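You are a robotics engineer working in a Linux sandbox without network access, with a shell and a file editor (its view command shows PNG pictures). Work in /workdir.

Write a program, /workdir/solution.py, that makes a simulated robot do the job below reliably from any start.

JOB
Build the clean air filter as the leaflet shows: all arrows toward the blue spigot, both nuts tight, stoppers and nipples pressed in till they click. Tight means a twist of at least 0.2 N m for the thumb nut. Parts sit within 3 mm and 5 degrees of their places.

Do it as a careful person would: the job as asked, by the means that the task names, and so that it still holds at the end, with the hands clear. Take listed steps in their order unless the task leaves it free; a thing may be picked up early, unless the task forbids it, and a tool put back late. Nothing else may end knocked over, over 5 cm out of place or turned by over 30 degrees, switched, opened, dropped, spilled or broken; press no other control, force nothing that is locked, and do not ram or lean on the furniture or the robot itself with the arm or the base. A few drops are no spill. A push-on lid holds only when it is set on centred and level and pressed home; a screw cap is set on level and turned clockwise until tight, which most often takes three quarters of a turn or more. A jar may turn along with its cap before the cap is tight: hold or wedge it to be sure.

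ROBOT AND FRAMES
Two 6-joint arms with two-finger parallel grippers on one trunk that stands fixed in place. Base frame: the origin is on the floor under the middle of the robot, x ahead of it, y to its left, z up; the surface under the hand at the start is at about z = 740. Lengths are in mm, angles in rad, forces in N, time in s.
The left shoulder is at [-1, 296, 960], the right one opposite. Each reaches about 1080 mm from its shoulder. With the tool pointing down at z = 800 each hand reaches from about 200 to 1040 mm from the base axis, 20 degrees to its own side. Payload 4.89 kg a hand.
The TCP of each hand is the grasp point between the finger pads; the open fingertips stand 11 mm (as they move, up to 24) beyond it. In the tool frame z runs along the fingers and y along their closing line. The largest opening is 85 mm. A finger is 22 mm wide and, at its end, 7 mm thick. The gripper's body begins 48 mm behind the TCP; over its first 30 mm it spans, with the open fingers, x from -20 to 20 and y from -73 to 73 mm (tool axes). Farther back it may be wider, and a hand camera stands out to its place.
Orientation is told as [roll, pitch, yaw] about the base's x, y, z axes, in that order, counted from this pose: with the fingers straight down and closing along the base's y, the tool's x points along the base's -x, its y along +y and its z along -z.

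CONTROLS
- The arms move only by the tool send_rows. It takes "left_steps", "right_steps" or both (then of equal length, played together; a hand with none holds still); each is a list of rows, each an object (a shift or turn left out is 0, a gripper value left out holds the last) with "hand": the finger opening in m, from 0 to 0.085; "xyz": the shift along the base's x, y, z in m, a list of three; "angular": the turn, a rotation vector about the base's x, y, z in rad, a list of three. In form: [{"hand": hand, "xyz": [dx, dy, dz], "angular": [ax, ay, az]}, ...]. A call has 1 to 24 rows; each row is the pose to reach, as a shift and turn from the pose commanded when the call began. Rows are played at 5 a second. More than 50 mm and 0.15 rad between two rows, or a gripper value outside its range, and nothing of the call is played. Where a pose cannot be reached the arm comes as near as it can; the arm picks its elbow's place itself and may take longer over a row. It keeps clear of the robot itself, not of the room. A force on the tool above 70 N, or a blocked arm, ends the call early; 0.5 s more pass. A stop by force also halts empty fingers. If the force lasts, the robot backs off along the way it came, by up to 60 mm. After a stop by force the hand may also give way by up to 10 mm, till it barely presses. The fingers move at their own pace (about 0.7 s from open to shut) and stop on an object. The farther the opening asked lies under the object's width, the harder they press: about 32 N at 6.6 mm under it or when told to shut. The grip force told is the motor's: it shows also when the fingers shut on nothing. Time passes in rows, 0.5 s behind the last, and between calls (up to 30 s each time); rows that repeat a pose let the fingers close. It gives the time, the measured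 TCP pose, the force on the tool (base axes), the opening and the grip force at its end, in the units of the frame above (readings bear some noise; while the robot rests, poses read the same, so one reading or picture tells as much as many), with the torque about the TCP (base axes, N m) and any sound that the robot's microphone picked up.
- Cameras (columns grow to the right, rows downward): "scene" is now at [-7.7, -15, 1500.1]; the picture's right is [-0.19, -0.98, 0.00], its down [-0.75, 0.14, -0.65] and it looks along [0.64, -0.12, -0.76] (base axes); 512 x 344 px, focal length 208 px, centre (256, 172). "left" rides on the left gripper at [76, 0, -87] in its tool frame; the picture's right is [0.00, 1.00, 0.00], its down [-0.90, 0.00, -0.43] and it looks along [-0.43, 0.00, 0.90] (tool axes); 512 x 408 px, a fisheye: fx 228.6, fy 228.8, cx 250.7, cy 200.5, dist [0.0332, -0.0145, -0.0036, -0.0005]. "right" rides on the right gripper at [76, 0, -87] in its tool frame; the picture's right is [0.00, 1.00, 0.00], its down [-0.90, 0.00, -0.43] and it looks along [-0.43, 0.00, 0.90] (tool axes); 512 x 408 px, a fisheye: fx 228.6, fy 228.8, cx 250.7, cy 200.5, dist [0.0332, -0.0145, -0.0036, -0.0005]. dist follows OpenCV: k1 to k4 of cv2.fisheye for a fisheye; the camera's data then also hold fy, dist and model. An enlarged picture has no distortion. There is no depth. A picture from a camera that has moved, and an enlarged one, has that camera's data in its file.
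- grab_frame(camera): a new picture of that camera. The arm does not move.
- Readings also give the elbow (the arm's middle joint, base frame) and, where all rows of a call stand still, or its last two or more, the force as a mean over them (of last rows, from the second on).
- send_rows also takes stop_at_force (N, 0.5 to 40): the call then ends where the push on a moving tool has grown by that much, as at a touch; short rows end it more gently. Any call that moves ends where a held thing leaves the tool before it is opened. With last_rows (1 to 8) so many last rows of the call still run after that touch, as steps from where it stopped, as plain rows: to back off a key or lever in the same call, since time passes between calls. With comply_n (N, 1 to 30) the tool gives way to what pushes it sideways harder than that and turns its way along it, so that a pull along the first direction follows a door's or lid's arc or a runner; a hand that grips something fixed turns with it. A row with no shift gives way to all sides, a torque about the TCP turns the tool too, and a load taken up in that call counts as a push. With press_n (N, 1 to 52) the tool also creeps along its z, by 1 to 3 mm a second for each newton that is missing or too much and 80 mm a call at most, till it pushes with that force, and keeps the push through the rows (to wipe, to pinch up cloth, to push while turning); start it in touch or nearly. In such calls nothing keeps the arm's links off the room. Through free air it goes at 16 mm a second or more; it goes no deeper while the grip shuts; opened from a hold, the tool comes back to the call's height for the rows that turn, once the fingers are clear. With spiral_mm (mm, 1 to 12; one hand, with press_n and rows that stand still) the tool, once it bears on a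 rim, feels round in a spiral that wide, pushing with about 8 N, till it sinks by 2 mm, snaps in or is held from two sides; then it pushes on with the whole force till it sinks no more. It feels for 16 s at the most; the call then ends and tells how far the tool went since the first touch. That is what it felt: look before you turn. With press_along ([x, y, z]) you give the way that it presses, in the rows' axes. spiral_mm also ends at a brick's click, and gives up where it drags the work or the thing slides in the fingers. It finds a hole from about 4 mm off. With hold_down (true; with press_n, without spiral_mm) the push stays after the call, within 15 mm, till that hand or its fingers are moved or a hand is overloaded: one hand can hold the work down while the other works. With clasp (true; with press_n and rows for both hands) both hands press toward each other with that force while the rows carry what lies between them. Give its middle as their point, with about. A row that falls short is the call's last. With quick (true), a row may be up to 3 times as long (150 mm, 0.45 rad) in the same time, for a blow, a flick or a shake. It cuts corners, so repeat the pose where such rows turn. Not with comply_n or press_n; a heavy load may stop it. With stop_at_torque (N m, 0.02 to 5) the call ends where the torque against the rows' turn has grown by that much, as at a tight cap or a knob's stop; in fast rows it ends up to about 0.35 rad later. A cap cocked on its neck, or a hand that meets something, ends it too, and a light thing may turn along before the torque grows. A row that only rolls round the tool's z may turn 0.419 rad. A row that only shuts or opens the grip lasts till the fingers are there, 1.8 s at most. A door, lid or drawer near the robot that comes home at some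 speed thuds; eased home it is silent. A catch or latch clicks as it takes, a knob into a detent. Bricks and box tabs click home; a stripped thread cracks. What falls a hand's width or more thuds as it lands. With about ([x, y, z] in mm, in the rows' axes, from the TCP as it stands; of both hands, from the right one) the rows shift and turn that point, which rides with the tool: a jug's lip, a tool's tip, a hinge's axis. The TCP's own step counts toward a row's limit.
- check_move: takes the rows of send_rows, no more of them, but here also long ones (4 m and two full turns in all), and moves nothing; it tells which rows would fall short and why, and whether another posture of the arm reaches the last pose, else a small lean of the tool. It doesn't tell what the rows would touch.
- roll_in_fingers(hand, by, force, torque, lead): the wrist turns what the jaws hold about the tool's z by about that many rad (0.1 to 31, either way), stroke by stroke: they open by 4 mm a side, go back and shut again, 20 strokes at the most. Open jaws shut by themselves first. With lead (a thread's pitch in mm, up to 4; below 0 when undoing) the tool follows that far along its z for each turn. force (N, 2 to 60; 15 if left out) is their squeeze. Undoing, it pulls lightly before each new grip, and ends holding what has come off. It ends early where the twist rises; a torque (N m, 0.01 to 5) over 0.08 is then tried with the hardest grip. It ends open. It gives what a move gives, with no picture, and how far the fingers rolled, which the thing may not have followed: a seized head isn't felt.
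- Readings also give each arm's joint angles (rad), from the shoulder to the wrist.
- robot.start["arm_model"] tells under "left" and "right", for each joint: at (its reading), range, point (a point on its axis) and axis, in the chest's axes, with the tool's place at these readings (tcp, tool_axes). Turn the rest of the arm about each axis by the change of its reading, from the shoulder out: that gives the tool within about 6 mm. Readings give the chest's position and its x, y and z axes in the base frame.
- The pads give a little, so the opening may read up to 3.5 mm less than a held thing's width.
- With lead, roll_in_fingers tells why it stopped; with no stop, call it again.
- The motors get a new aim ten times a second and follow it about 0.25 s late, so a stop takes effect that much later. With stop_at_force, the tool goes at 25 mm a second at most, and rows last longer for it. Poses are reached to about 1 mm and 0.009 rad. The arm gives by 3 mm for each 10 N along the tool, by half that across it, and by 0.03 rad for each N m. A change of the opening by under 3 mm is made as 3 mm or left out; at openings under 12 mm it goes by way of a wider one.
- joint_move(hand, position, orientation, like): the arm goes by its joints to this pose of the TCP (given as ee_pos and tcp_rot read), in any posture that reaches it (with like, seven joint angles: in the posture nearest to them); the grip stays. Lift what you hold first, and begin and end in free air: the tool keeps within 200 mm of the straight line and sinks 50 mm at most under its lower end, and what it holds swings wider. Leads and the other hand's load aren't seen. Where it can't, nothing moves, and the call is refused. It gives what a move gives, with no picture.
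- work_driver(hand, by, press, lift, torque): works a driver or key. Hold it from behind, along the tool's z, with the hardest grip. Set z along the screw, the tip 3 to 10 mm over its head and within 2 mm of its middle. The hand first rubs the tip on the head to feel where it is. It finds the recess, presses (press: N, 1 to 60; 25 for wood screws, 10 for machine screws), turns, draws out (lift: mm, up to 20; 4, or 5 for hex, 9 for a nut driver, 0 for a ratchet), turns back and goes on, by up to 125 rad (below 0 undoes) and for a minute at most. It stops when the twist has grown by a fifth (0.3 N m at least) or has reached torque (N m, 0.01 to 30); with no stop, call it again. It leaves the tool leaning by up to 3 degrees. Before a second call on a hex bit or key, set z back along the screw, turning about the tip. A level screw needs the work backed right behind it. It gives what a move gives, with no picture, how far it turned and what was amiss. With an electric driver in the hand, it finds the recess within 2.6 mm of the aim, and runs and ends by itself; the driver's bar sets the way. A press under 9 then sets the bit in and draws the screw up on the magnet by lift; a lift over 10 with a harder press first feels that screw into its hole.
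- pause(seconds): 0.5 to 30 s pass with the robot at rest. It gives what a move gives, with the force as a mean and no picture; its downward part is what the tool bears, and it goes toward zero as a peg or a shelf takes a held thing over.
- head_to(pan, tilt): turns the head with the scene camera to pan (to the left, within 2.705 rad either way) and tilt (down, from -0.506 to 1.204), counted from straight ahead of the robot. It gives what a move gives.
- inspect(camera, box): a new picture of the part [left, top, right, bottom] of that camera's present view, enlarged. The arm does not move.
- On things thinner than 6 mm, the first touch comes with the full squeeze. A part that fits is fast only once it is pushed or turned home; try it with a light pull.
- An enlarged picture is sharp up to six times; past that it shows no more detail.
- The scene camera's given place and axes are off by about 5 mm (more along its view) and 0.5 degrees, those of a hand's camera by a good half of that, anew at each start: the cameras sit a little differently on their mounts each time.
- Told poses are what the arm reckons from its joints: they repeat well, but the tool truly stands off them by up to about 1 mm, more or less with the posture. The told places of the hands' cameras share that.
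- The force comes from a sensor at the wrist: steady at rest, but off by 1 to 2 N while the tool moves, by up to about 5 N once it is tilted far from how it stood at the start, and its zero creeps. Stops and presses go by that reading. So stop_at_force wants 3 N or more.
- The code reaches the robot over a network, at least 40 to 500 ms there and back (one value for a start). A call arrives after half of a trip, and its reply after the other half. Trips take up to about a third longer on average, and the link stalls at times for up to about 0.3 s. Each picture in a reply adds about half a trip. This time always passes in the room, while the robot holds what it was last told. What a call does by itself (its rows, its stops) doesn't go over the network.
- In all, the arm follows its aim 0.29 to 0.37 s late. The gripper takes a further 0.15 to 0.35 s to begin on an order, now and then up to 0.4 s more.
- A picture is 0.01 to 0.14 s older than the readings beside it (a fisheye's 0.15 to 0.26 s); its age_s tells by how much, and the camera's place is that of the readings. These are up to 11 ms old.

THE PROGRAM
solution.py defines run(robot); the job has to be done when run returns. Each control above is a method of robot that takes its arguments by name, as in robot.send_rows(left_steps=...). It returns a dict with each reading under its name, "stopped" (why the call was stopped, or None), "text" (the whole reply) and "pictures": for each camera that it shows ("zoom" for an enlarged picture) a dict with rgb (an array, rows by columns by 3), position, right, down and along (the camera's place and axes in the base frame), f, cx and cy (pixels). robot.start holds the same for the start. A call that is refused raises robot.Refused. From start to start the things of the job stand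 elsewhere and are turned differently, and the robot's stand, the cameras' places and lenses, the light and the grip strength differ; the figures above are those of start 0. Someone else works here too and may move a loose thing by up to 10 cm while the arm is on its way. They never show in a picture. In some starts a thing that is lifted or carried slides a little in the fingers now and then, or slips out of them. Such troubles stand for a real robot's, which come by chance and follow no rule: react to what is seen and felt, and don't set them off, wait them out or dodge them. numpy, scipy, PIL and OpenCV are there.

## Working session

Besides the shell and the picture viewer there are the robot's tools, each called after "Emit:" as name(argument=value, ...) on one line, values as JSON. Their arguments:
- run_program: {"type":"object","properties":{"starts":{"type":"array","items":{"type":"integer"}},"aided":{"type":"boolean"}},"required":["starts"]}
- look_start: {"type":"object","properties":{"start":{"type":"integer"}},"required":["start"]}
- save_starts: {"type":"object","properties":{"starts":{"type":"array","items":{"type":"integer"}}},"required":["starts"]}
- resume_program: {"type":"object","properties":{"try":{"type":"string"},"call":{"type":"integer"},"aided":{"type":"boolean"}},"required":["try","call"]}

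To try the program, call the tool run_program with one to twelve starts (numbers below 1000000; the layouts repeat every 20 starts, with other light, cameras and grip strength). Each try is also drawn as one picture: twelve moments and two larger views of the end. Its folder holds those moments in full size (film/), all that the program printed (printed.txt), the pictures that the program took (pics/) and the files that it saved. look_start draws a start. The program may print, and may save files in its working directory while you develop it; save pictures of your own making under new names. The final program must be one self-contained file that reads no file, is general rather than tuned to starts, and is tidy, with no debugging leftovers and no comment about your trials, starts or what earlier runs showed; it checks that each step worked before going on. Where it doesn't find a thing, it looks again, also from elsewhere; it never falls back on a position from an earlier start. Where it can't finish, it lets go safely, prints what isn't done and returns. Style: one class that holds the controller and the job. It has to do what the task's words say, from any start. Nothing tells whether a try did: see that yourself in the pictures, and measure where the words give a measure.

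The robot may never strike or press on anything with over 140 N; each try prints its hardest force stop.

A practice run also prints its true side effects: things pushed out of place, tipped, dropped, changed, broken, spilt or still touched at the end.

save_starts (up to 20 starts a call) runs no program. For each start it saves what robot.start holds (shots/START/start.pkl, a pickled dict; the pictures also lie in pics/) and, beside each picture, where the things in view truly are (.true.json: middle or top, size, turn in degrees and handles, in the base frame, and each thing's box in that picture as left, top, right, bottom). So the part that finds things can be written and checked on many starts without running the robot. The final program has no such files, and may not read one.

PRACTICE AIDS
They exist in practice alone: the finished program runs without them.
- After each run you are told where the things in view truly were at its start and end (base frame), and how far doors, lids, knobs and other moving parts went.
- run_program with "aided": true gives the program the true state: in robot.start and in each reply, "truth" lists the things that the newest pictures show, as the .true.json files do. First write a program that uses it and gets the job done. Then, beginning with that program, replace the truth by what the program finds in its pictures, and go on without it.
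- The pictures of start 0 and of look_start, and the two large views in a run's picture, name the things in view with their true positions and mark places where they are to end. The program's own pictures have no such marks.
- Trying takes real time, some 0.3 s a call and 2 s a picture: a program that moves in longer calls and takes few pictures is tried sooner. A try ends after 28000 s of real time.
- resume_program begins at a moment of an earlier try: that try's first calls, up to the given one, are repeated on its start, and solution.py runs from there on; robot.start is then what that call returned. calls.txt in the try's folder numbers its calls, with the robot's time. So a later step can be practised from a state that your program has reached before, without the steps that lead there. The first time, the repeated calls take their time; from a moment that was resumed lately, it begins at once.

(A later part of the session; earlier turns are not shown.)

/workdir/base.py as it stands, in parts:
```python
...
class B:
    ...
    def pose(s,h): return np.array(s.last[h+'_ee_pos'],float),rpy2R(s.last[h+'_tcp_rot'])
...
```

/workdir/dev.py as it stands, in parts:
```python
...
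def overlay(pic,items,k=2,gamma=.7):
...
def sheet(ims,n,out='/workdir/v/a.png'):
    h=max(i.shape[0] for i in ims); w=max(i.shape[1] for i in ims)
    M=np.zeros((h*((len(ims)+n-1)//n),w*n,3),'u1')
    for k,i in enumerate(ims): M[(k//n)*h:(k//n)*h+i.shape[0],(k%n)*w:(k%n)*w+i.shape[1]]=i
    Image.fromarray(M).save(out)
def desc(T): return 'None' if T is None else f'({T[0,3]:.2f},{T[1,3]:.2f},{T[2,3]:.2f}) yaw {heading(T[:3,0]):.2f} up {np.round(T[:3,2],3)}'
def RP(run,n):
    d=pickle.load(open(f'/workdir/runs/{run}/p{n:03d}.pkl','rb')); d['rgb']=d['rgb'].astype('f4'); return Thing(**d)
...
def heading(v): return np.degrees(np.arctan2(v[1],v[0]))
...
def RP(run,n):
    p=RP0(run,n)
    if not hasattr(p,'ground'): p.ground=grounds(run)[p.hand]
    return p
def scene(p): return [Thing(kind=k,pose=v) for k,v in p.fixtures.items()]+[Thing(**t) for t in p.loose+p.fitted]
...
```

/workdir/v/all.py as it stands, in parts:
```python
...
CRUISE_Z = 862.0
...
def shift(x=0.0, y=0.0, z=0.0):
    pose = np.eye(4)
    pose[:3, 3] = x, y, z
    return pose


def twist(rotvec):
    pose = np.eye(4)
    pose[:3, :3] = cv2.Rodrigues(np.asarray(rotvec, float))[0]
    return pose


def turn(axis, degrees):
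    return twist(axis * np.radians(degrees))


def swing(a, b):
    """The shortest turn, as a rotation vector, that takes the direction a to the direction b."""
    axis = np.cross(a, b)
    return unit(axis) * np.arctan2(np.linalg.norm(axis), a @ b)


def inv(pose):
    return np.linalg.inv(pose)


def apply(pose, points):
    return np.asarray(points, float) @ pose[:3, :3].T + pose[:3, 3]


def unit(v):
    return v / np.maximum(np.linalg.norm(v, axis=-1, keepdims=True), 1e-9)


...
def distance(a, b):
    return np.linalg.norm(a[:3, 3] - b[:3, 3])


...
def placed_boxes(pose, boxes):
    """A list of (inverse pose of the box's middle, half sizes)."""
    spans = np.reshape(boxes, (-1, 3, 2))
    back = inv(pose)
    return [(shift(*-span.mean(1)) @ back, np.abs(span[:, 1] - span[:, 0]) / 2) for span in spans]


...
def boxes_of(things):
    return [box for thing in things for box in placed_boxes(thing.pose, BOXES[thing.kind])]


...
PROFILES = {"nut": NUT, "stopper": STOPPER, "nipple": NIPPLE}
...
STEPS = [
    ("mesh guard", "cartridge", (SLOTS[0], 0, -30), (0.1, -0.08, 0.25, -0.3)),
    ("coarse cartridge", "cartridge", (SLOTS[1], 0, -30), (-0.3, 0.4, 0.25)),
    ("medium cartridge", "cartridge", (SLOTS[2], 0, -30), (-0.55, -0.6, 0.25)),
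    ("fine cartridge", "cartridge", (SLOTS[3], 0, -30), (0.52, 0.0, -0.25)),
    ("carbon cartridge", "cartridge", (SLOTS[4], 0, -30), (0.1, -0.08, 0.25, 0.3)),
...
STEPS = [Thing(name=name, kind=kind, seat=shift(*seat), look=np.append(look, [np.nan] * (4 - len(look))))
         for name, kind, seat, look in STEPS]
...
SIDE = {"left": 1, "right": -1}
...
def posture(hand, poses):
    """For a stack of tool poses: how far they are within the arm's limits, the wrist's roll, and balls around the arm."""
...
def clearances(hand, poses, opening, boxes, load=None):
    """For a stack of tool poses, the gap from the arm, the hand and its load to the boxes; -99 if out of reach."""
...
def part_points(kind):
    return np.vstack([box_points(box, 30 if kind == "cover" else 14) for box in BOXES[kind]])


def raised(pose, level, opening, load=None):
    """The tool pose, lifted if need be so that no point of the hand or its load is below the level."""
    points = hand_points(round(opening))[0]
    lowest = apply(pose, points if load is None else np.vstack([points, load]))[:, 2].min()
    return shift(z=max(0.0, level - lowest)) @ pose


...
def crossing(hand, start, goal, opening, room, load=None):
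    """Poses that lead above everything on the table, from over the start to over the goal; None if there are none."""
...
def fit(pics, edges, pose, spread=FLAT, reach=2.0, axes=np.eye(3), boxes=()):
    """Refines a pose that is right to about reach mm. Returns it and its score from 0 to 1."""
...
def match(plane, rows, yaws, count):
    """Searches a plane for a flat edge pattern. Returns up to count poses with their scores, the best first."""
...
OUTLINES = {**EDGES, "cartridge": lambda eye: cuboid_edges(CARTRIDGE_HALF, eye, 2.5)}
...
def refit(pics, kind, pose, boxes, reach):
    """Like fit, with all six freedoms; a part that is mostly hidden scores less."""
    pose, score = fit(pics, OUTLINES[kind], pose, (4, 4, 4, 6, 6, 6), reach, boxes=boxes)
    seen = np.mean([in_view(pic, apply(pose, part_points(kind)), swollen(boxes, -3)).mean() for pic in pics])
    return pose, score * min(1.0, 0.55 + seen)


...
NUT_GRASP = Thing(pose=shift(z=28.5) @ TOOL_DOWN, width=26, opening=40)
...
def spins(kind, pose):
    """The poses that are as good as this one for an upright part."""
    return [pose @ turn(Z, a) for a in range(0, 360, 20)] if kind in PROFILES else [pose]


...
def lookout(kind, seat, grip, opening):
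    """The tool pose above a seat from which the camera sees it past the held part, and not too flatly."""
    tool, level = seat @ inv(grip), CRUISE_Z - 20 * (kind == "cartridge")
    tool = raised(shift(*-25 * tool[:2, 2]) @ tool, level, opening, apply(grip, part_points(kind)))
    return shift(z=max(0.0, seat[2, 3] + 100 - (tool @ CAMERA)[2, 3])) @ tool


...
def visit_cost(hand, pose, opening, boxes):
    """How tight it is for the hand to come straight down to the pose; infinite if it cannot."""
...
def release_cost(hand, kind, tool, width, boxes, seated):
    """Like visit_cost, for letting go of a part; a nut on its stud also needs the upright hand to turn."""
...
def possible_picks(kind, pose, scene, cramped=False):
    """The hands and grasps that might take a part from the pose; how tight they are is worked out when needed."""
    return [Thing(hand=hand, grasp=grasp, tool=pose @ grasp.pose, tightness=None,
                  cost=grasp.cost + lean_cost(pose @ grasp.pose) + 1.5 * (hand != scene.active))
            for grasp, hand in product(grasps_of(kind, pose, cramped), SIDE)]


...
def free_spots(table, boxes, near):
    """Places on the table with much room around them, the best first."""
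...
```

```bash
cd /workdir && echo 301; grep -n -B9 -A22 "TROUBLE.*not get tight" runs/014_start301/log.txt | cut -c1-230; echo 313;  grep -n -B2 -A36 "TROUBLE.*cover" runs/014_start313/log.txt | cut -c1-230; echo 311;  grep -n -B6 -A6 "TROUBLE.*stopper" runs/014_start311/log.txt | cut -c1-230
```

```text
301
90-  [79] #255 t513 grip nut 0.68 d [-0.05 -0.14  4.27] r [-0.15  0.86  0.  ] 
91-  [79] #258 t518 insert nut -0.87 d [ 0.58  0.03 -0.87] r [-0.26  0.28 -0.16] F [-0.7, -0.6, 0.4] z 856.7
92-   #260 t584.3 roll_in_fingers ['fingers rolled: 16.755', 'strokes: 6']
93-  [79] #260 t584 roll nut 8.79 d [0. 0. 0.] r [0. 0. 0.] F [-0.1, -0.6, -0.2] z 854.5
94-   #261 t649.3 roll_in_fingers ['fingers rolled: 15.708', 'strokes: 6']
95-  [79] #261 t649 roll nut 7.09 d [0. 0. 0.] r [0. 0. 0.] F [-0.2, -0.2, -0.4] z 852.8
96-   #262 t686.3 roll_in_fingers ['fingers rolled: 5.271', 'strokes: 4', 'stopped: the twist at the wrist rose to the torque asked for']
97-  [79] #262 t686 roll nut 6.79 d [0. 0. 0.] r [0. 0. 0.] F [-0.4, -0.3, 0.2] z 852.5
98-   #263 t758.3 roll_in_fingers ['fingers rolled: -13.107', 'strokes: 6']
99:TROUBLE [80] #264 t758.3 thumb nut: it did not get tight; tool (701.6,96.8,855.8) yaw -44.7 up [-0.01 -0.01 -1.  ] w 40.3
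100-  [81] #267 t762 seat cover 0.75 d [ 1.11 -0.38  0.  ] r [ 0.    0.   -0.04] 
101-  [82] #268 t762 seated nut fill 0.89 unl 0.12 0.70 d [-0.28  0.22 -0.05] r [0. 0. 0.] 
102-  [82] #273 t776 grasp nut 26.70 d [-0.07 -0.37 -0.26] r [ 0.26 -0.02 -0.13] 
103-   #275 t840.7 roll_in_fingers ['fingers rolled: 13.107', 'strokes: 7', 'stopped: the twist at the wrist rose to the torque asked for']
104-  [82] #275 t841 roll nut -3.51 d [0. 0. 0.] r [0. 0. 0.] F [-0.1, -0.1, 0.1] z 842.2
105-  [83] #277 t842 seated nut fill 0.98 unl 0.09 0.73 d [-1.11  0.45  0.06] r [ 0.  0. -0.] 
106-PLAN thumb nut at [ 800.72 -253.71  740.  ] up [0. 0. 1.] right w26 o40 tilt 0>0 cam low cost 2.0 direct 0.3s #277
107-  [84] #280 t852 confirm nut fill 0.83 [ 0.33 -0.83  0.08   nan] 0.73 d [-0.89 -0.14  0.  ] r [ 0.    0.   -0.19] 
108-  [84] #285 t862 grasp nut 0.00 d [ 0.28 -0.45 -0.8 ] r [-0.43 -0.16  0.31] 
109-TROUBLE [85] #287 t864.0 thumb nut: the fingers did not close on it; tool (800.1,-254.3,767.7) yaw 140.1 up [ 0.   -0.01 -1.  ] w 40.0
110-  [86] #290 t868 seat cover 0.88 d [-0.93 -0.8   0.  ] r [0.   0.   0.32] 
111-  [87] #291 t868 seated nut fill 0.21 unl 0.59 0.32 d [-0.08  1.73  5.98] r [0. 0. 0.] 
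112-SURVEY BEGIN [87] lost_at [ 799.82 -253.85  750.  ] ['thumb nut']
113-SURVEY t 871.4 [88] stopper 635,52 0.85; thumb n 812,-172 0.81; blue ni 787,-69 0.81; red nip 747,207 0.79; stopper 581,-404 0.76; stopper 431,-142 0.67 MISSING []
114-PLAN thumb nut at [ 812.39 -171.75  740.  ] up [0. 0. 1.] right w26 o40 tilt 0>0 cam low cost 0.5 direct 0.8s #293
115-  [89] #295 t879 confirm nut fill 0.71 [ 0.33 -0.85  0.11   nan] 0.71 d [-0.47  0.89  0.  ] r [0.   0.   0.15] 
116-  [89] #298 t886 grasp nut 26.70 d [-0.32 -0.54  0.  ] r [-0.17 -0.01  0.1 ] 
117-  [90] #301 t892 seat cover 0.81 d [-0.01  0.11  0.  ] r [0.   0.   0.03] 
118-  [91] #302 t892 grip nut 0.65 d [-0.43 -0.54 -0.03] r [-0.1   0.18  0.  ] 
119-  [91] #305 t897 insert nut -0.07 d [ 0.01  0.27 -0.07] r [-0.11 -0.12  0.18] F [-0.6, 0.4, 0.9] z 852.9
120-   #307 t964.0 roll_in_fingers ['fingers rolled: 16.755', 'strokes: 6']
121-  [91] #307 t964 roll nut 4.49 d [0. 0. 0.] r [0. 0. 0.] F [0.0, 0.1, 0.5] z 850.2
313
72-  [57] #198 t398 grasp cover 35.90 d [-0.02 -0.08 -0.31] r [ 0.11  0.12 -0.14] 
73-   #200 t402.6 send_rows ['stopped in row 6 (right hand): the held thing left the tool; the commanded pose is now the measured one']
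74:TROUBLE [58] #201 t402.6 cover: stopped in row 6 (right hand): the held thing left the tool; the commanded pose is now the measured one; tool (488.5,-191.8,864.5) yaw -179.0 up [ 0. -0. -1.] w 0.0
75-  [59] #204 t408 seat housing 0.87 d [-0.58  0.3   0.  ] r [0.   0.   0.08] 
76-  [60] #205 t408 seated cover fill 1.00 unl 0.00 0.44 d [-0.17  1.22  0.21] r [0.   0.   0.07] 
77-SURVEY BEGIN [60] lost_at [ 488.5 -192.   895.1] ['cover']
78-  [61] #207 t411 relocate cover 0.87 d [0. 0. 0.] r [0. 0. 0.] (418.7,-199.3,748.0) yaw -90.1 up [0. 0. 1.]
79-SURVEY t 411.1 [61] stopper 490,-320 0.89; thumb n 697,-71 0.87; stopper 438,54 0.83; thumb n 409,-571 0.83; red nip 367,71 0.81; blue ni 529,229 0.68; stopper 455,-434 0.68; cover 419,-199 1.00 MISSING []
80-PLAN cover at [ 418.72 -199.29  748.  ] up [0. 0. 1.] right w36 o50 tilt 0>0 cam low cost 0.1 direct 0.1s #207
81-  [62] #209 t417 confirm cover fill 1.00 [0. 0. 0. 0.] 0.92 d [-0.17 -0.31  0.  ] r [ 0.    0.   -0.01] 
82-  [62] #212 t423 grasp cover 35.90 d [-0.25 -0.1  -0.21] r [ 0.23 -0.11  0.08] 
83-  [63] #215 t429 seat housing 0.62 d [-0.64 -0.39  0.  ] r [0.   0.   0.02] 
84-  [64] #216 t429 grip cover 0.81 d [ 0.37 -0.69  0.11] r [ 0.11 -0.44  0.07] 
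85-  [64] #219 t434 insert cover 0.27 d [ 0.49 -0.09  0.27] r [-0.05 -0.04  0.12] F [-0.5, 1.0, -1.8] z 844.0
86-  [65] #222 t437 seated cover fill 1.00 unl 0.00 0.84 d [ 0.32 -0.31 -0.22] r [ 0.    0.   -0.24] 
87-PLAN thumb nut at [697.22 -71.26 740.  ] up [0. 0. 1.] right w26 o40 tilt 0>0 cam low cost 0.4 direct 0.1s #222
88-  [66] #224 t440 confirm nut fill 0.69 [ 0.35 -0.88  0.06   nan] 0.74 d [-0.37  0.07  0.  ] r [ 0.    0.   -0.03] 
89-  [66] #227 t448 grasp nut 26.70 d [-0.35 -0.31  0.7 ] r [ 0.3   0.15 -0.26] 
90-   #229 t452.1 send_rows ['stopped in row 5 (right hand): the held thing left the tool; the commanded pose is now the measured one']
91-TROUBLE [67] #230 t452.1 thumb nut: stopped in row 5 (right hand): the held thing left the tool; the commanded pose is now the measured one; tool (678.7,-58.7,880.2) yaw 162.4 up [ 0.  0. -1.] w 0.0
92-  [68] #233 t457 seat cover 0.82 d [-0.57 -0.08  0.  ] r [ 0.   0.  -0.2] 
93-  [69] #234 t457 seated nut fill 0.08 unl 0.63 0.30 d [-0.81 -0.03  3.  ] r [ 0.  0. -0.] 
94-SURVEY BEGIN [69] lost_at [678.8 -58.7 910.3] ['thumb nut']
95-SURVEY t 459.8 [70] stopper 490,-320 0.89; stopper 438,54 0.83; thumb n 409,-571 0.83; red nip 367,71 0.81; thumb n 659,-118 0.74; blue ni 529,229 0.68; stopper 455,-434 0.68 MISSING []
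96-PLAN thumb nut at [ 658.52 -118.04  740.  ] up [0. 0. 1.] right w26 o40 tilt 15>15 cam high cost 3.6 relay [362.99 -79.14 740.  ] 6.3s #236
97-  [71] #238 t471 confirm nut fill 0.54 [ 0.29 -0.78  0.08   nan] 0.39 d [-0.57 -0.08  0.  ] r [ 0.  0. -0.] 
98-TROUBLE [72] #239 t471.3 thumb nut: it is no longer where it was; tool (663.6,-117.9,842.3) yaw 179.7 up [-0.26  0.   -0.97] w 50.0
99-  [73] #242 t476 seat cover 0.81 d [-0.45 -0.11  0.  ] r [ 0.    0.   -0.06] 
100-  [74] #243 t476 seated nut fill 0.09 unl 0.64 0.29 d [-0.66 -0.68 -0.02] r [0. 0. 0.] 
101-SURVEY BEGIN [74] lost_at [ 658.52 -118.04  750.  ] ['thumb nut']
102-SURVEY t 478.9 [75] stopper 490,-320 0.89; stopper 438,54 0.83; thumb n 409,-571 0.83; red nip 367,71 0.81; thumb n 662,-118 0.71; blue ni 529,229 0.68; stopper 455,-434 0.68 MISSING []
103-PLAN thumb nut at [ 409.1  -570.98  740.  ] up [0. 0. 1.] right w26 o40 tilt 0>0 cam low cost 0.2 direct 0.2s #245
104-  [76] #247 t486 confirm nut fill 0.98 [ 0.34 -0.85  0.02   nan] 0.77 d [-0.2  -0.33  0.  ] r [ 0.    0.   -0.03] 
105-  [76] #251 t495 grasp nut 25.90 d [ 0.19  0.31 -0.7 ] r [-0.16 -0.05  0.2 ] 
106-  [77] #255 t505 seat cover 0.91 d [0.16 0.07 0.  ] r [ 0.    0.   -0.01] 
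107-  [78] #256 t505 grip nut 0.76 d [ 0.03 -0.21  1.31] r [-0.03 -0.3  -0.  ] 
108-  [78] #260 t511 insert nut -0.83 d [ 0.05  0.54 -0.83] r [-0.16 -0.02 -0.27] F [-0.7, 1.0, 0.4] z 852.7
109-   #262 t580.2 roll_in_fingers ['fingers rolled: 18.85', 'strokes: 7']
110-  [78] #262 t580 roll nut 4.58 d [0. 0. 0.] r [0. 0. 0.] F [-0.7, 0.9, -0.5] z 850.2
311
123-  [79] #303 t994 seat cover 0.89 d [-0.38  0.63  0.  ] r [ 0.    0.   -0.05] 
124-  [80] #304 t994 grip stopper 0.88 d [ 0.01 -0.77  0.03] r [0.04 0.78 0.04] 
125-  [80] #307 t1000 insert stopper 3.56 d [ 0.54 -0.32  3.56] r [ 0.04 -0.01  0.03] F [-2.8, -0.6, -0.4] z 845.7
126-   #308 t1018.1 send_rows ['the right tool went since the first touch: [-4.4, -0.7, -0.1]']
127-  [80] #308 t1018 insert spiral -0.84 d [-4.36 -1.22 -0.84] r [ 0.84 -0.14 -2.57] F [-3.3, 2.8, 9.2] z 841.3
128-  [81] #312 t1028 seated stopper fill 1.00 unl 0.03 0.75 d [-3.65 -1.53  0.06] r [0.   0.   0.01] 
129:TROUBLE [82] #313 t1027.7 stopper: it is not seen in its place; tool (599.7,-101.8,895.0) yaw -150.4 up [ 0. -0. -1.] w 0.0
130-  [83] #316 t1034 seat cover 0.78 d [-2.97 -1.15  0.  ] r [0.  0.  0.6] 
131-  [84] #317 t1034 seated stopper fill 1.00 unl 0.08 0.55 d [ 0.08 -0.17  0.07] r [ 0.  0. -0.] 
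132-  [85] #319 t1039 seated stopper fill 1.00 unl 0.06 0.72 d [ 0.11 -0.39  0.11] r [ 0.  0. -0.] 
133-   #323 t1047.8 send_rows ['heard: snap']
134-  [85] #323 t1048 press stopper 1.00 d [-0.13  0.19  0.22] r [ 0.16 -0.04  0.04] F [-0.7, 0.2, 3.0] z 855.1
135-PLAN stopper at [ 613.17 -502.48  748.  ] up [0.91 0.42 0.  ] right w16 o30 tilt 40>50 cam high cost 10.8 direct 0.7s #324
```

```bash
cd /workdir && cat > t17.py <<'E'
from t15 import *
L=[('014_start310',68),('014_start310',69),('014_start313',70),('014_start313',71),('014_start319',173),('014_start319',215),('014_start319',216),('014_start319',217),('014_start319',218),('014_start319',45),('014_start319',46),('014_start319',47)]
ims=[]
for run,n in L:
    p=RP(run,n); ims.append(cv2.resize(overlay(p,[],1),(400,400),interpolation=cv2.INTER_AREA))
sheet(ims,4)
E
python3 t17.py; grep -n -A40 "PLAN thumb nut at \[ 658.52" runs/014_start313/log.txt | tail -0; grep -E "PLAN thumb|TROUBLE|confirm nut|fallen|examine" runs/014_start313/log.txt | cut -c1-200 | tail -22
```

```text
PLAN thumb nut at [697.22 -71.26 740.  ] up [0. 0. 1.] right w26 o40 tilt 0>0 cam low cost 0.4 direct 0.1s #222
  [66] #224 t440 confirm nut fill 0.69 [ 0.35 -0.88  0.06   nan] 0.74 d [-0.37  0.07  0.  ] r [ 0.    0.   -0.03] 
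TROUBLE [67] #230 t452.1 thumb nut: stopped in row 5 (right hand): the held thing left the tool; the commanded pose is now the measured one; tool (678.7,-58.7,880.2) yaw 162.4 up [ 0.  0. -1.] w 0.0
PLAN thumb nut at [ 658.52 -118.04  740.  ] up [0. 0. 1.] right w26 o40 tilt 15>15 cam high cost 3.6 relay [362.99 -79.14 740.  ] 6.3s #236
  [71] #238 t471 confirm nut fill 0.54 [ 0.29 -0.78  0.08   nan] 0.39 d [-0.57 -0.08  0.  ] r [ 0.  0. -0.] 
TROUBLE [72] #239 t471.3 thumb nut: it is no longer where it was; tool (663.6,-117.9,842.3) yaw 179.7 up [-0.26  0.   -0.97] w 50.0
PLAN thumb nut at [ 409.1  -570.98  740.  ] up [0. 0. 1.] right w26 o40 tilt 0>0 cam low cost 0.2 direct 0.2s #245
  [76] #247 t486 confirm nut fill 0.98 [ 0.34 -0.85  0.02   nan] 0.77 d [-0.2  -0.33  0.  ] r [ 0.    0.   -0.03] 
TROUBLE [80] #267 t681.1 thumb nut: no way to take it was found; tool (600.6,0.5,894.2) yaw -154.1 up [ 0.01 -0.01 -1.  ] w 39.2
TROUBLE [84] #274 t692.0 thumb nut: no way to take it was found; tool (703.9,-117.9,1033.1) yaw -179.7 up [ 0.  0. -1.] w 85.3
PLAN thumb nut at [ 662.05 -117.79  740.  ] up [0. 0. 1.] right w26 o40 tilt 15>15 cam high cost 2.9 relay [362.99 -79.14 740.  ] 6.4s #280
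  [88] #282 t716 confirm nut fill 0.68 [ 0.32 -0.83  0.08   nan] 0.50 d [-3.92 -0.27  0.  ] r [ 0.    0.   -4.02] 
PLAN thumb nut at [362.99 -79.14 740.  ] up [0. 0. 1.] right w26 o40 tilt 0>0 cam low cost 0.4 direct 0.6s #292
  [90] #294 t742 confirm nut fill 0.98 [ 0.34 -0.82  0.04   nan] 0.67 d [ 1.98 -4.16 15.  ] r [-113.27  139.89   -0.  ] 
PLAN thumb nut at [364.98 -83.3  755.  ] up [ 0.  0. -1.] right w26 o40 tilt 50>40 cam low cost 9.9 relay [362.99 -79.14 753.  ] 0.5s #294
  [91] #297 t750 confirm nut fill 0.79 [ 0.31 -0.82  0.15   nan] 0.50 d [-1.34  0.84  0.  ] r [0.   0.   0.46] 
PLAN thumb nut at [362.99 -79.14 753.  ] up [1. 0. 0.] right w26 o40 tilt 40>50 cam low cost 8.8 relay [362.99 -79.14 740.  ] 26.6s #308
  [93] #310 t804 confirm nut fill 0.98 [ 0.33 -0.78  0.04   nan] 0.62 d [-0.26 -7.51  0.  ] r [ 0.   -0.   -2.26] 
PLAN thumb nut at [362.73 -86.65 753.  ] up [ 1.   -0.04  0.  ] right w26 o40 tilt 40>50 cam low cost 8.8 relay [362.99 -79.14 740.  ] 31.4s #310
  [94] #312 t837 confirm nut fill 0.91 [ 0.32 -0.81  0.06   nan] 0.61 d [-0.   0.7  0. ] r [0.   0.   0.85] 
PLAN thumb nut at [362.99 -79.14 740.  ] up [0. 0. 1.] right w26 o40 tilt 0>0 cam low cost 0.4 direct 0.3s #326
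  [96] #328 t866 confirm nut fill 0.63 [ 0.34 -0.81  0.05   nan] 0.73 d [ 0.69 -1.62  0.  ] r [0.   0.   0.09] 
```

View /workdir/v/a.png

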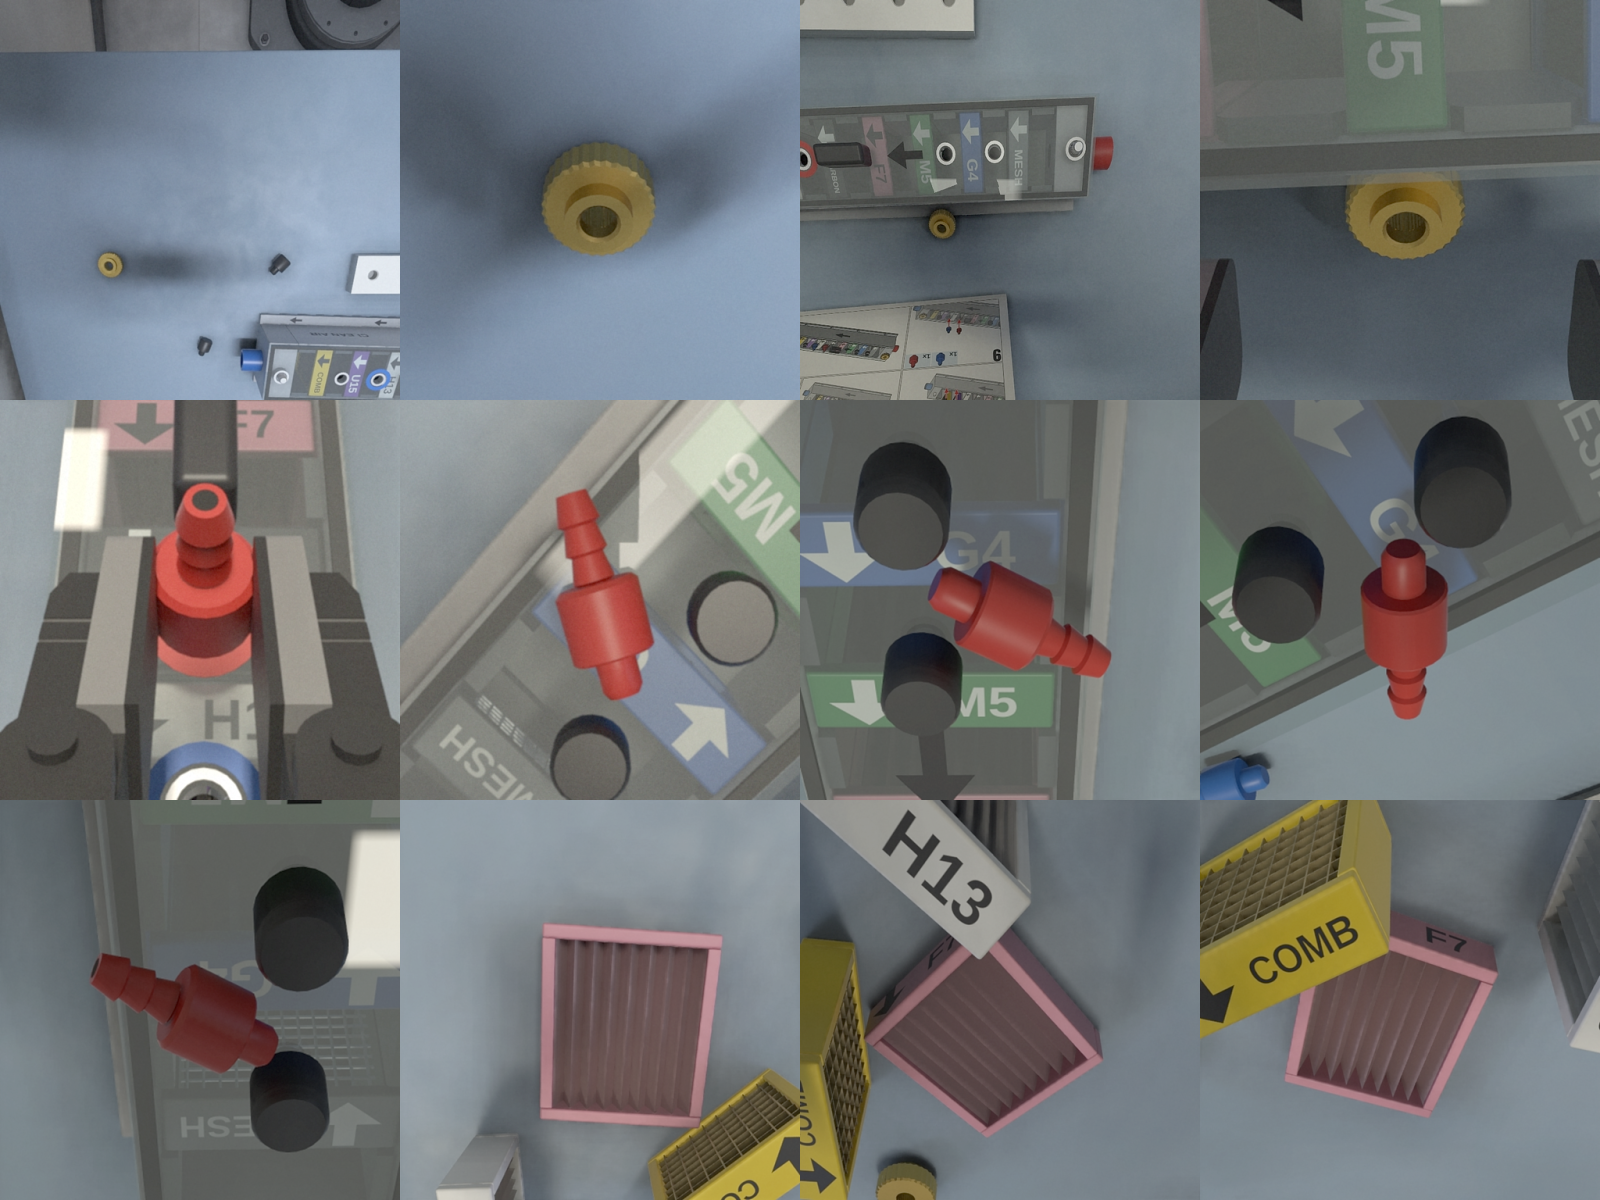

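```bash
cd /workdir && cat >> dev.py <<'E'
def mkscene(things,part,act='right'):
    boxes=boxes_of(things); tab=[t for t in things if t.kind=='table'][0].pose
    room=boxes_of(t for t in things if t.kind in('table','leaflet'))+placed_boxes(tab,[(-350,350,-500,500,0,108)])
    return Thing(boxes=boxes,room=room,active=act,spots=free_spots(tab,boxes,part[:3,3]))
import re
def recs(pat,g='013'):
    for f in sorted(glob.glob(f'runs/{g}_*/log.txt')):
        for l in open(f):
            m=re.match(r'\s+\[(\d+)\] #\d+ t\d+ '+pat,l)
            if m: yield f.split('/')[1],int(m.group(1)),l
E
cat > t17.py <<'E'
from dev import *
p=RP('014_start310',69); things=scene(p); nut=[t for t in things if t.kind=='nut' and t.pose[2,3]<760][0]; things=[t for t in things if t is not nut]
for k,v in p.fixtures.items(): print(k,desc(v))
sc=mkscene(things,nut.pose); seat=p.fixtures['housing']@STEPS[10].seat; print(desc(seat))
for h in SIDE:
    for a in range(0,360,60):
        T=seat@turn(Z,a)@NUT_GRASP.pose
        top=raised(shift(z=70)@T,CRUISE_Z,33); col=np.array([T,top])
        circ=np.array([T@turn(Z,b) for b in range(0,360,40)])
        print(h,a,release_cost(h,'nut',T,26,sc.boxes,True),posture(h,col)[0],clearances(h,col,33,sc.boxes),clearances(h,circ,38,sc.boxes))
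E
python3 t17.py
```

```text
table (702.06,-73.07,740.00) yaw 0.50 up [0. 0. 1.]
housing (640.16,-86.33,808.08) yaw -91.62 up [0. 0. 1.]
block (542.78,-80.17,756.01) yaw 90.07 up [0. 0. 1.]
leaflet (817.75,-31.57,744.00) yaw 0.14 up [0.48 0.   0.88]
(635.17,-263.26,817.08) yaw -91.62 up [0. 0. 1.]
left 0 0.26355316152550945 [0.26 0.08] [ 5.36 67.52] [  6.07   6.07   6.07 -99.     6.07   6.07   6.07   6.07   6.07]
left 60 0.050606103833470084 [0.26 0.08] [ 5.36 67.28] [6.07 6.07 6.07 6.07 6.07 6.07 6.07 6.07 6.07]
left 120 0.3647653691924489 [0.26 0.08] [ 5.36 67.28] [  6.07   6.07   6.07   6.07   6.07   6.07 -99.     6.07   6.07]
left 180 0.6789246345514285 [0.26 0.08] [ 5.36 67.52] [6.07 6.07 6.07 6.07 6.07 6.07 6.07 6.07 6.07]
left 240 inf [-0. -0.] [-99. -99.] [-99.     6.07   6.07   6.07   6.07   6.07   6.07   6.07   6.07]
left 300 0.577712426884489 [0.26 0.08] [ 5.36 67.28] [6.07 6.07 6.07 6.07 6.07 6.07 6.07 6.07 6.07]
right 0 0.49149841211459455 [0.9 0.9] [ 5.36 67.52] [  6.07   6.07 -99.     6.07   6.07   6.07   6.07   6.07   6.07]
right 60 0.17733914675561507 [0.9 0.9] [ 5.36 67.28] [6.07 6.07 6.07 6.07 6.07 6.07 6.07 6.07 6.07]
right 120 0.13682011860336377 [0.9 0.9] [ 5.36 67.28] [  6.07   6.07   6.07   6.07   6.07 -99.     6.07   6.07   6.07]
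right 180 0.4509793839623433 [0.9 0.9] [ 5.36 67.52] [6.07 6.07 6.07 6.07 6.07 6.07 6.07 6.07 6.07]
right 240 0.7651386493213227 [0.42 0.42] [ 5.36 67.28] [  6.07   6.07   6.07   6.07   6.07   6.07   6.07   6.07 -99.  ]
right 300 0.8056576774735741 [0.28 0.28] [ 5.36 67.28] [6.07 6.07 6.07 6.07 6.07 6.07 6.07 6.07 6.07]
```

```bash
cd /workdir && cat >> t17.py <<'E'
print('----'); print([ (t.kind,t.pose[:3,3].round()) for t in things if t.kind in PROFILES])
print(sc.spots)
pose=shift(551,-421,740)
picks=possible_picks('nut',pose,sc); picks=[k for k in picks if k.cost<2 and k.hand=='right']
for k in picks[:6]:
    v=visit_cost(k.hand,k.tool,k.grasp.opening,sc.boxes); grip=inv(k.grasp.pose); ld=apply(grip,part_points('nut'))
    for tg in spins('nut',seat)[:18:6]:
        end=lookout('nut',tg,grip,26); r=release_cost(k.hand,'nut',tg@k.grasp.pose,26,sc.boxes,True)
        print(k.cost,v,r,desc(k.tool),desc(end),crossing(k.hand,k.tool,end,26,sc.room,ld) is not None)
E
python3 t17.py | sed -n '/----/,$p' | cut -c1-220
```

```text
----
[('stopper', array([ 536., -263.,  748.])), ('stopper', array([ 633., -344.,  748.])), ('stopper', array([473., 311., 748.])), ('nipple', array([424., 106., 748.])), ('nipple', array([742.,  84., 748.])), ('nut', array([
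[array([ 412.6, -135.6,  740. ]), array([ 413.3, -215.6,  740. ]), array([411.9, -55.6, 740. ]), array([ 494.7 , -374.89,  740.  ]), array([ 414.  , -295.59,  740.  ]), array([ 535.22, -434.54,  740.  ])]
0.0 inf 0.49149841211459455 (551.00,-421.00,768.50) yaw 180.00 up [ 0.  0. -1.] (635.17,-263.26,890.50) yaw 88.38 up [ 0.  0. -1.] True
0.0 inf 0.13682011860336377 (551.00,-421.00,768.50) yaw 180.00 up [ 0.  0. -1.] (635.17,-263.26,890.50) yaw -151.62 up [ 0.  0. -1.] True
0.0 inf 0.7651386493213227 (551.00,-421.00,768.50) yaw 180.00 up [ 0.  0. -1.] (635.17,-263.26,890.50) yaw -31.62 up [ 0.  0. -1.] True
0.0 inf 0.4509793839623434 (551.00,-421.00,768.50) yaw 0.00 up [ 0.  0. -1.] (635.17,-263.26,890.50) yaw -91.62 up [ 0.  0. -1.] True
0.0 inf 0.8056576774735741 (551.00,-421.00,768.50) yaw 0.00 up [ 0.  0. -1.] (635.17,-263.26,890.50) yaw 28.38 up [ 0.  0. -1.] True
0.0 inf 0.17733914675561516 (551.00,-421.00,768.50) yaw 0.00 up [ 0.  0. -1.] (635.17,-263.26,890.50) yaw 148.38 up [ 0.  0. -1.] True
1.5162692628071635 inf inf (555.79,-421.00,767.87) yaw 180.00 up [-0.26  0.   -0.97] (634.85,-274.51,889.87) yaw 88.38 up [ 0.01  0.26 -0.97] False
1.5162692628071635 inf inf (555.79,-421.00,767.87) yaw 180.00 up [-0.26  0.   -0.97] (645.07,-257.90,889.87) yaw -151.62 up [-0.23 -0.12 -0.97] False
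1.5162692628071635 inf inf (555.79,-421.00,767.87) yaw 180.00 up [-0.26  0.   -0.97] (625.58,-257.35,889.87) yaw -31.62 up [ 0.22 -0.14 -0.97] False
1.5162692628071635 inf inf (555.79,-421.00,767.87) yaw 0.00 up [-0.26  0.   -0.97] (634.85,-274.51,889.87) yaw -91.62 up [ 0.01  0.26 -0.97] False
1.5162692628071635 inf inf (555.79,-421.00,767.87) yaw 0.00 up [-0.26  0.   -0.97] (645.07,-257.90,889.87) yaw 28.38 up [-0.23 -0.12 -0.97] False
1.5162692628071635 inf inf (555.79,-421.00,767.87) yaw 0.00 up [-0.26  0.   -0.97] (625.58,-257.35,889.87) yaw 148.38 up [ 0.22 -0.14 -0.97] False
1.5162692628071635 0.34430610799397554 inf (546.21,-421.00,767.87) yaw 180.00 up [ 0.26  0.   -0.97] (635.49,-252.00,889.87) yaw 88.38 up [-0.01 -0.26 -0.97] True
1.5162692628071635 0.34430610799397554 inf (546.21,-421.00,767.87) yaw 180.00 up [ 0.26  0.   -0.97] (625.26,-268.61,889.87) yaw -151.62 up [ 0.23  0.12 -0.97] True
1.5162692628071635 0.34430610799397554 inf (546.21,-421.00,767.87) yaw 180.00 up [ 0.26  0.   -0.97] (644.76,-269.16,889.87) yaw -31.62 up [-0.22  0.14 -0.97] True
1.5162692628071635 1.0984217657440838 inf (546.21,-421.00,767.87) yaw 0.00 up [ 0.26  0.   -0.97] (635.49,-252.00,889.87) yaw -91.62 up [-0.01 -0.26 -0.97] True
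1.5162692628071635 1.0984217657440838 inf (546.21,-421.00,767.87) yaw 0.00 up [ 0.26  0.   -0.97] (625.26,-268.61,889.87) yaw 28.38 up [ 0.23  0.12 -0.97] True
1.5162692628071635 1.0984217657440838 inf (546.21,-421.00,767.87) yaw 0.00 up [ 0.26  0.   -0.97] (644.76,-269.16,889.87) yaw 148.38 up [-0.22  0.14 -0.97] True
```

```bash
cd /workdir && cat t8.py; cat t9.py | head -30; cat > t17.py <<'E'
from dev import *
for f in sorted(glob.glob('runs/01[34]_*/log.txt')):
    run=f.split('/')[1]; last=None
    for l in open(f):
        m=re.match(r'\s+\[(\d+)\] #\d+ t\d+ (fallen|examine) (\w+) ([\d.]+) .*\(([-\d.,]+)\) yaw ([-\d.]+) up \[(.*)\]',l)
        if not m or m[2]!='examine': continue
        n=int(m[1]); kind=m[3]; pos=np.array(m[5].split(','),float); up=unit(np.array(m[7].split(),float)); yaw=float(m[6])
        pics=[RP(run,k) for k in range(n-3,n+1)]; pics=[p for p in pics if p.radius in(35,60)]
        T=shift(*pos)@twist(swing(Z,up)) if up[2]>-.99 else shift(*pos)@turn(X,180)
        T=min((T@turn(Z,a) for a in range(360)),key=lambda t:abs((heading(t[:3,0])-yaw+180)%360-180)) if kind in PROFILES or abs(up[2])>.3 else max((T@turn(Z,a) for a in range(360)),key=lambda t:abs(t[2,0]))
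        things=[t for t in scene(pics[0]) if not(t.kind==kind and distance(t.pose,T)<10)]; op=boxes_of(t for t in things if t.kind!='cover')
        T2,sc=refit(pics,kind,T,op,2.0)
        per=[fit([p],OUTLINES[kind],T2,(.7,.7,.7,1,1,1),1.0,boxes=op)[1] for p in pics]
        print(run[4:],n,kind,m[4],f'{sc:.2f}',np.array(per),pos,up)
E
python3 t17.py
```

```text
from dev import *
import sys
TN={'stopper':'blanking stopper','red nipple':'pressure nipple','blue nipple':'pressure nipple'}
def centre(f): return apply(f.pose,(0,0,{'stopper':3,'nipple':10.5,'nut':7.5}.get(f.kind,0)))
small=sys.argv[1]=='s'; out=[]
for run in sys.argv[2:]:
    run='012_start'+run
    for name,pics in records(run):
        step=[s for s in STEPS if s.name==name][0]; kind=step.kind
        if (kind!='cartridge')!=small: continue
        top=pics[0]; things=scene(top)
        t=[t for t in top.truth if t['name']==TN.get(name,name) and in_view(top,np.array([t['centre']]))[0] and not any(k.kind==kind and np.linalg.norm(centre(k)-t['centre'])<4 for k in things)]
        if not t: continue
        t=t[0]; c=np.array(t['centre'])
        t0=time.time(); F=find_fallen(pics,step,top.point,things)
        cs=np.array([x['centre'] for x in top.truth])
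        good=[f for f in F if np.linalg.norm(centre(f)-c)<2.5]; bad=[f for f in F if np.linalg.norm(centre(f)-cs,axis=1).min()>2.5]
        out.append((run,name,good,things,F))
        print(f'{run[9:]:2s} [{int(top.call)}] {name[:6]}',c,t['tilt'],'GOOD',[f'{f.score:.2f} tilt {np.degrees(np.arccos(f.pose[2,2])):.0f} unl {unlikeness(f.look,step):.2f}' for f in good[:1]],'BAD',[f'{f.score:.2f} {np.linalg.norm(centre(f)-cs,axis=1).min():.0f}' for f in bad[:2]],f'{time.time()-t0:.0f}s',flush=True)
pickle.dump(out,open(f'v/fallen_{"_".join(sys.argv[1:])}.pkl','wb'))
from t5 import *
for f in sys.argv[1:]:
  for run,name,good,things,F in pickle.load(open(f,'rb')):
    if not good: continue
    p=good[0]; st=[s for s in STEPS if s.name==name][0]; H=[t for t in things if t.kind=='housing'][0].pose
    pose=p.pose; d=[]; act='right'; t0=time.time()
    things=[t for t in things if t.kind in LARGE+('table',) or distance(t.pose,pose)>20]
    for _ in range(4):
        pl=plan_for(p.kind,pose,H@st.seat,mkscene(things,pose,act))
        if not pl: d.append(f'NONE'); break
        d.append(pdesc(pl,pose)); act=pl.hand; pose=pl.target
        if pl.seated: break
    print(run[9:],name[:6],'inH',(inv(H)@p.pose)[:3,3].round(),'zs',p.pose[2,:3],' + '.join(d),f'{time.time()-t0:.0f}s',flush=True)
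start203 72 nut 0.62 0.57 [0.62 0.61 0.66 0.67] [655.8 101.4 819.2] [-0. -0.  1.]
start215 75 nut 0.61 0.61 [0.67 0.62 0.65 0.65] [749.5  96.6 819.3] [0. 0. 1.]
start216 117 nipple 0.77 0.75 [0.78 0.73 0.83 0.76] [621.6  10.9 747.2] [-0.99 -0.15  0.  ]
start309 40 cartridge 0.00 0.44 [0.63 0.52 0.43 0.34] [761.1 -31.6 762.9] [-1.   -0.09  0.01]
start309 72 cartridge 0.77 0.77 [0.91 0.93 0.93 0.95] [761.4 -31.7 747.2] [-1.   -0.09 -0.  ]
start309 81 cartridge 0.00 0.38 [0.29 0.3  0.51 0.53] [736.1 -70.3 770. ] [0. 0. 1.]
start309 94 cartridge 0.74 0.71 [0.89 0.96 0.86 0.94] [777.6 -79.5 747.3] [-1.   -0.09 -0.  ]
start319 48 cartridge 0.57 0.57 [0.66 0.64 0.6  0.75] [588.1 235.4 748. ] [0.75 0.66 0.  ]
start319 81 cartridge 0.56 0.56 [0.7  0.72 0.76 0.56] [581.5 234.3 748. ] [-0.75 -0.66 -0.  ]
start319 93 cartridge 0.00 0.30 [0.56 0.24 0.36 0.31] [585.9 233.5 770. ] [ 0.54  0.49 -0.68]
start319 109 cartridge 0.66 0.64 [0.91 0.93 0.81 0.92] [585.  234.7 747.7] [-0.66  0.75  0.  ]
start319 218 nipple 0.56 0.56 [0.68 0.73 0.82 0.74] [709.8  15.3 825.4] [ 0.87 -0.49 -0.  ]
start319 242 nipple 0.61 0.61 [0.66 0.72 0.81 0.76] [709.6  14.4 824. ] [ 0.87 -0.49 -0.  ]
start319 265 nipple 0.54 0.53 [0.66 0.71 0.83 0.75] [709.8  15.5 825.4] [ 0.88 -0.48  0.  ]
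start319 269 nipple 0.00 0.15 [0.17 0.13 0.   0.15] [749.8 -26.5 750.4] [-0.36  0.41  0.84]
```

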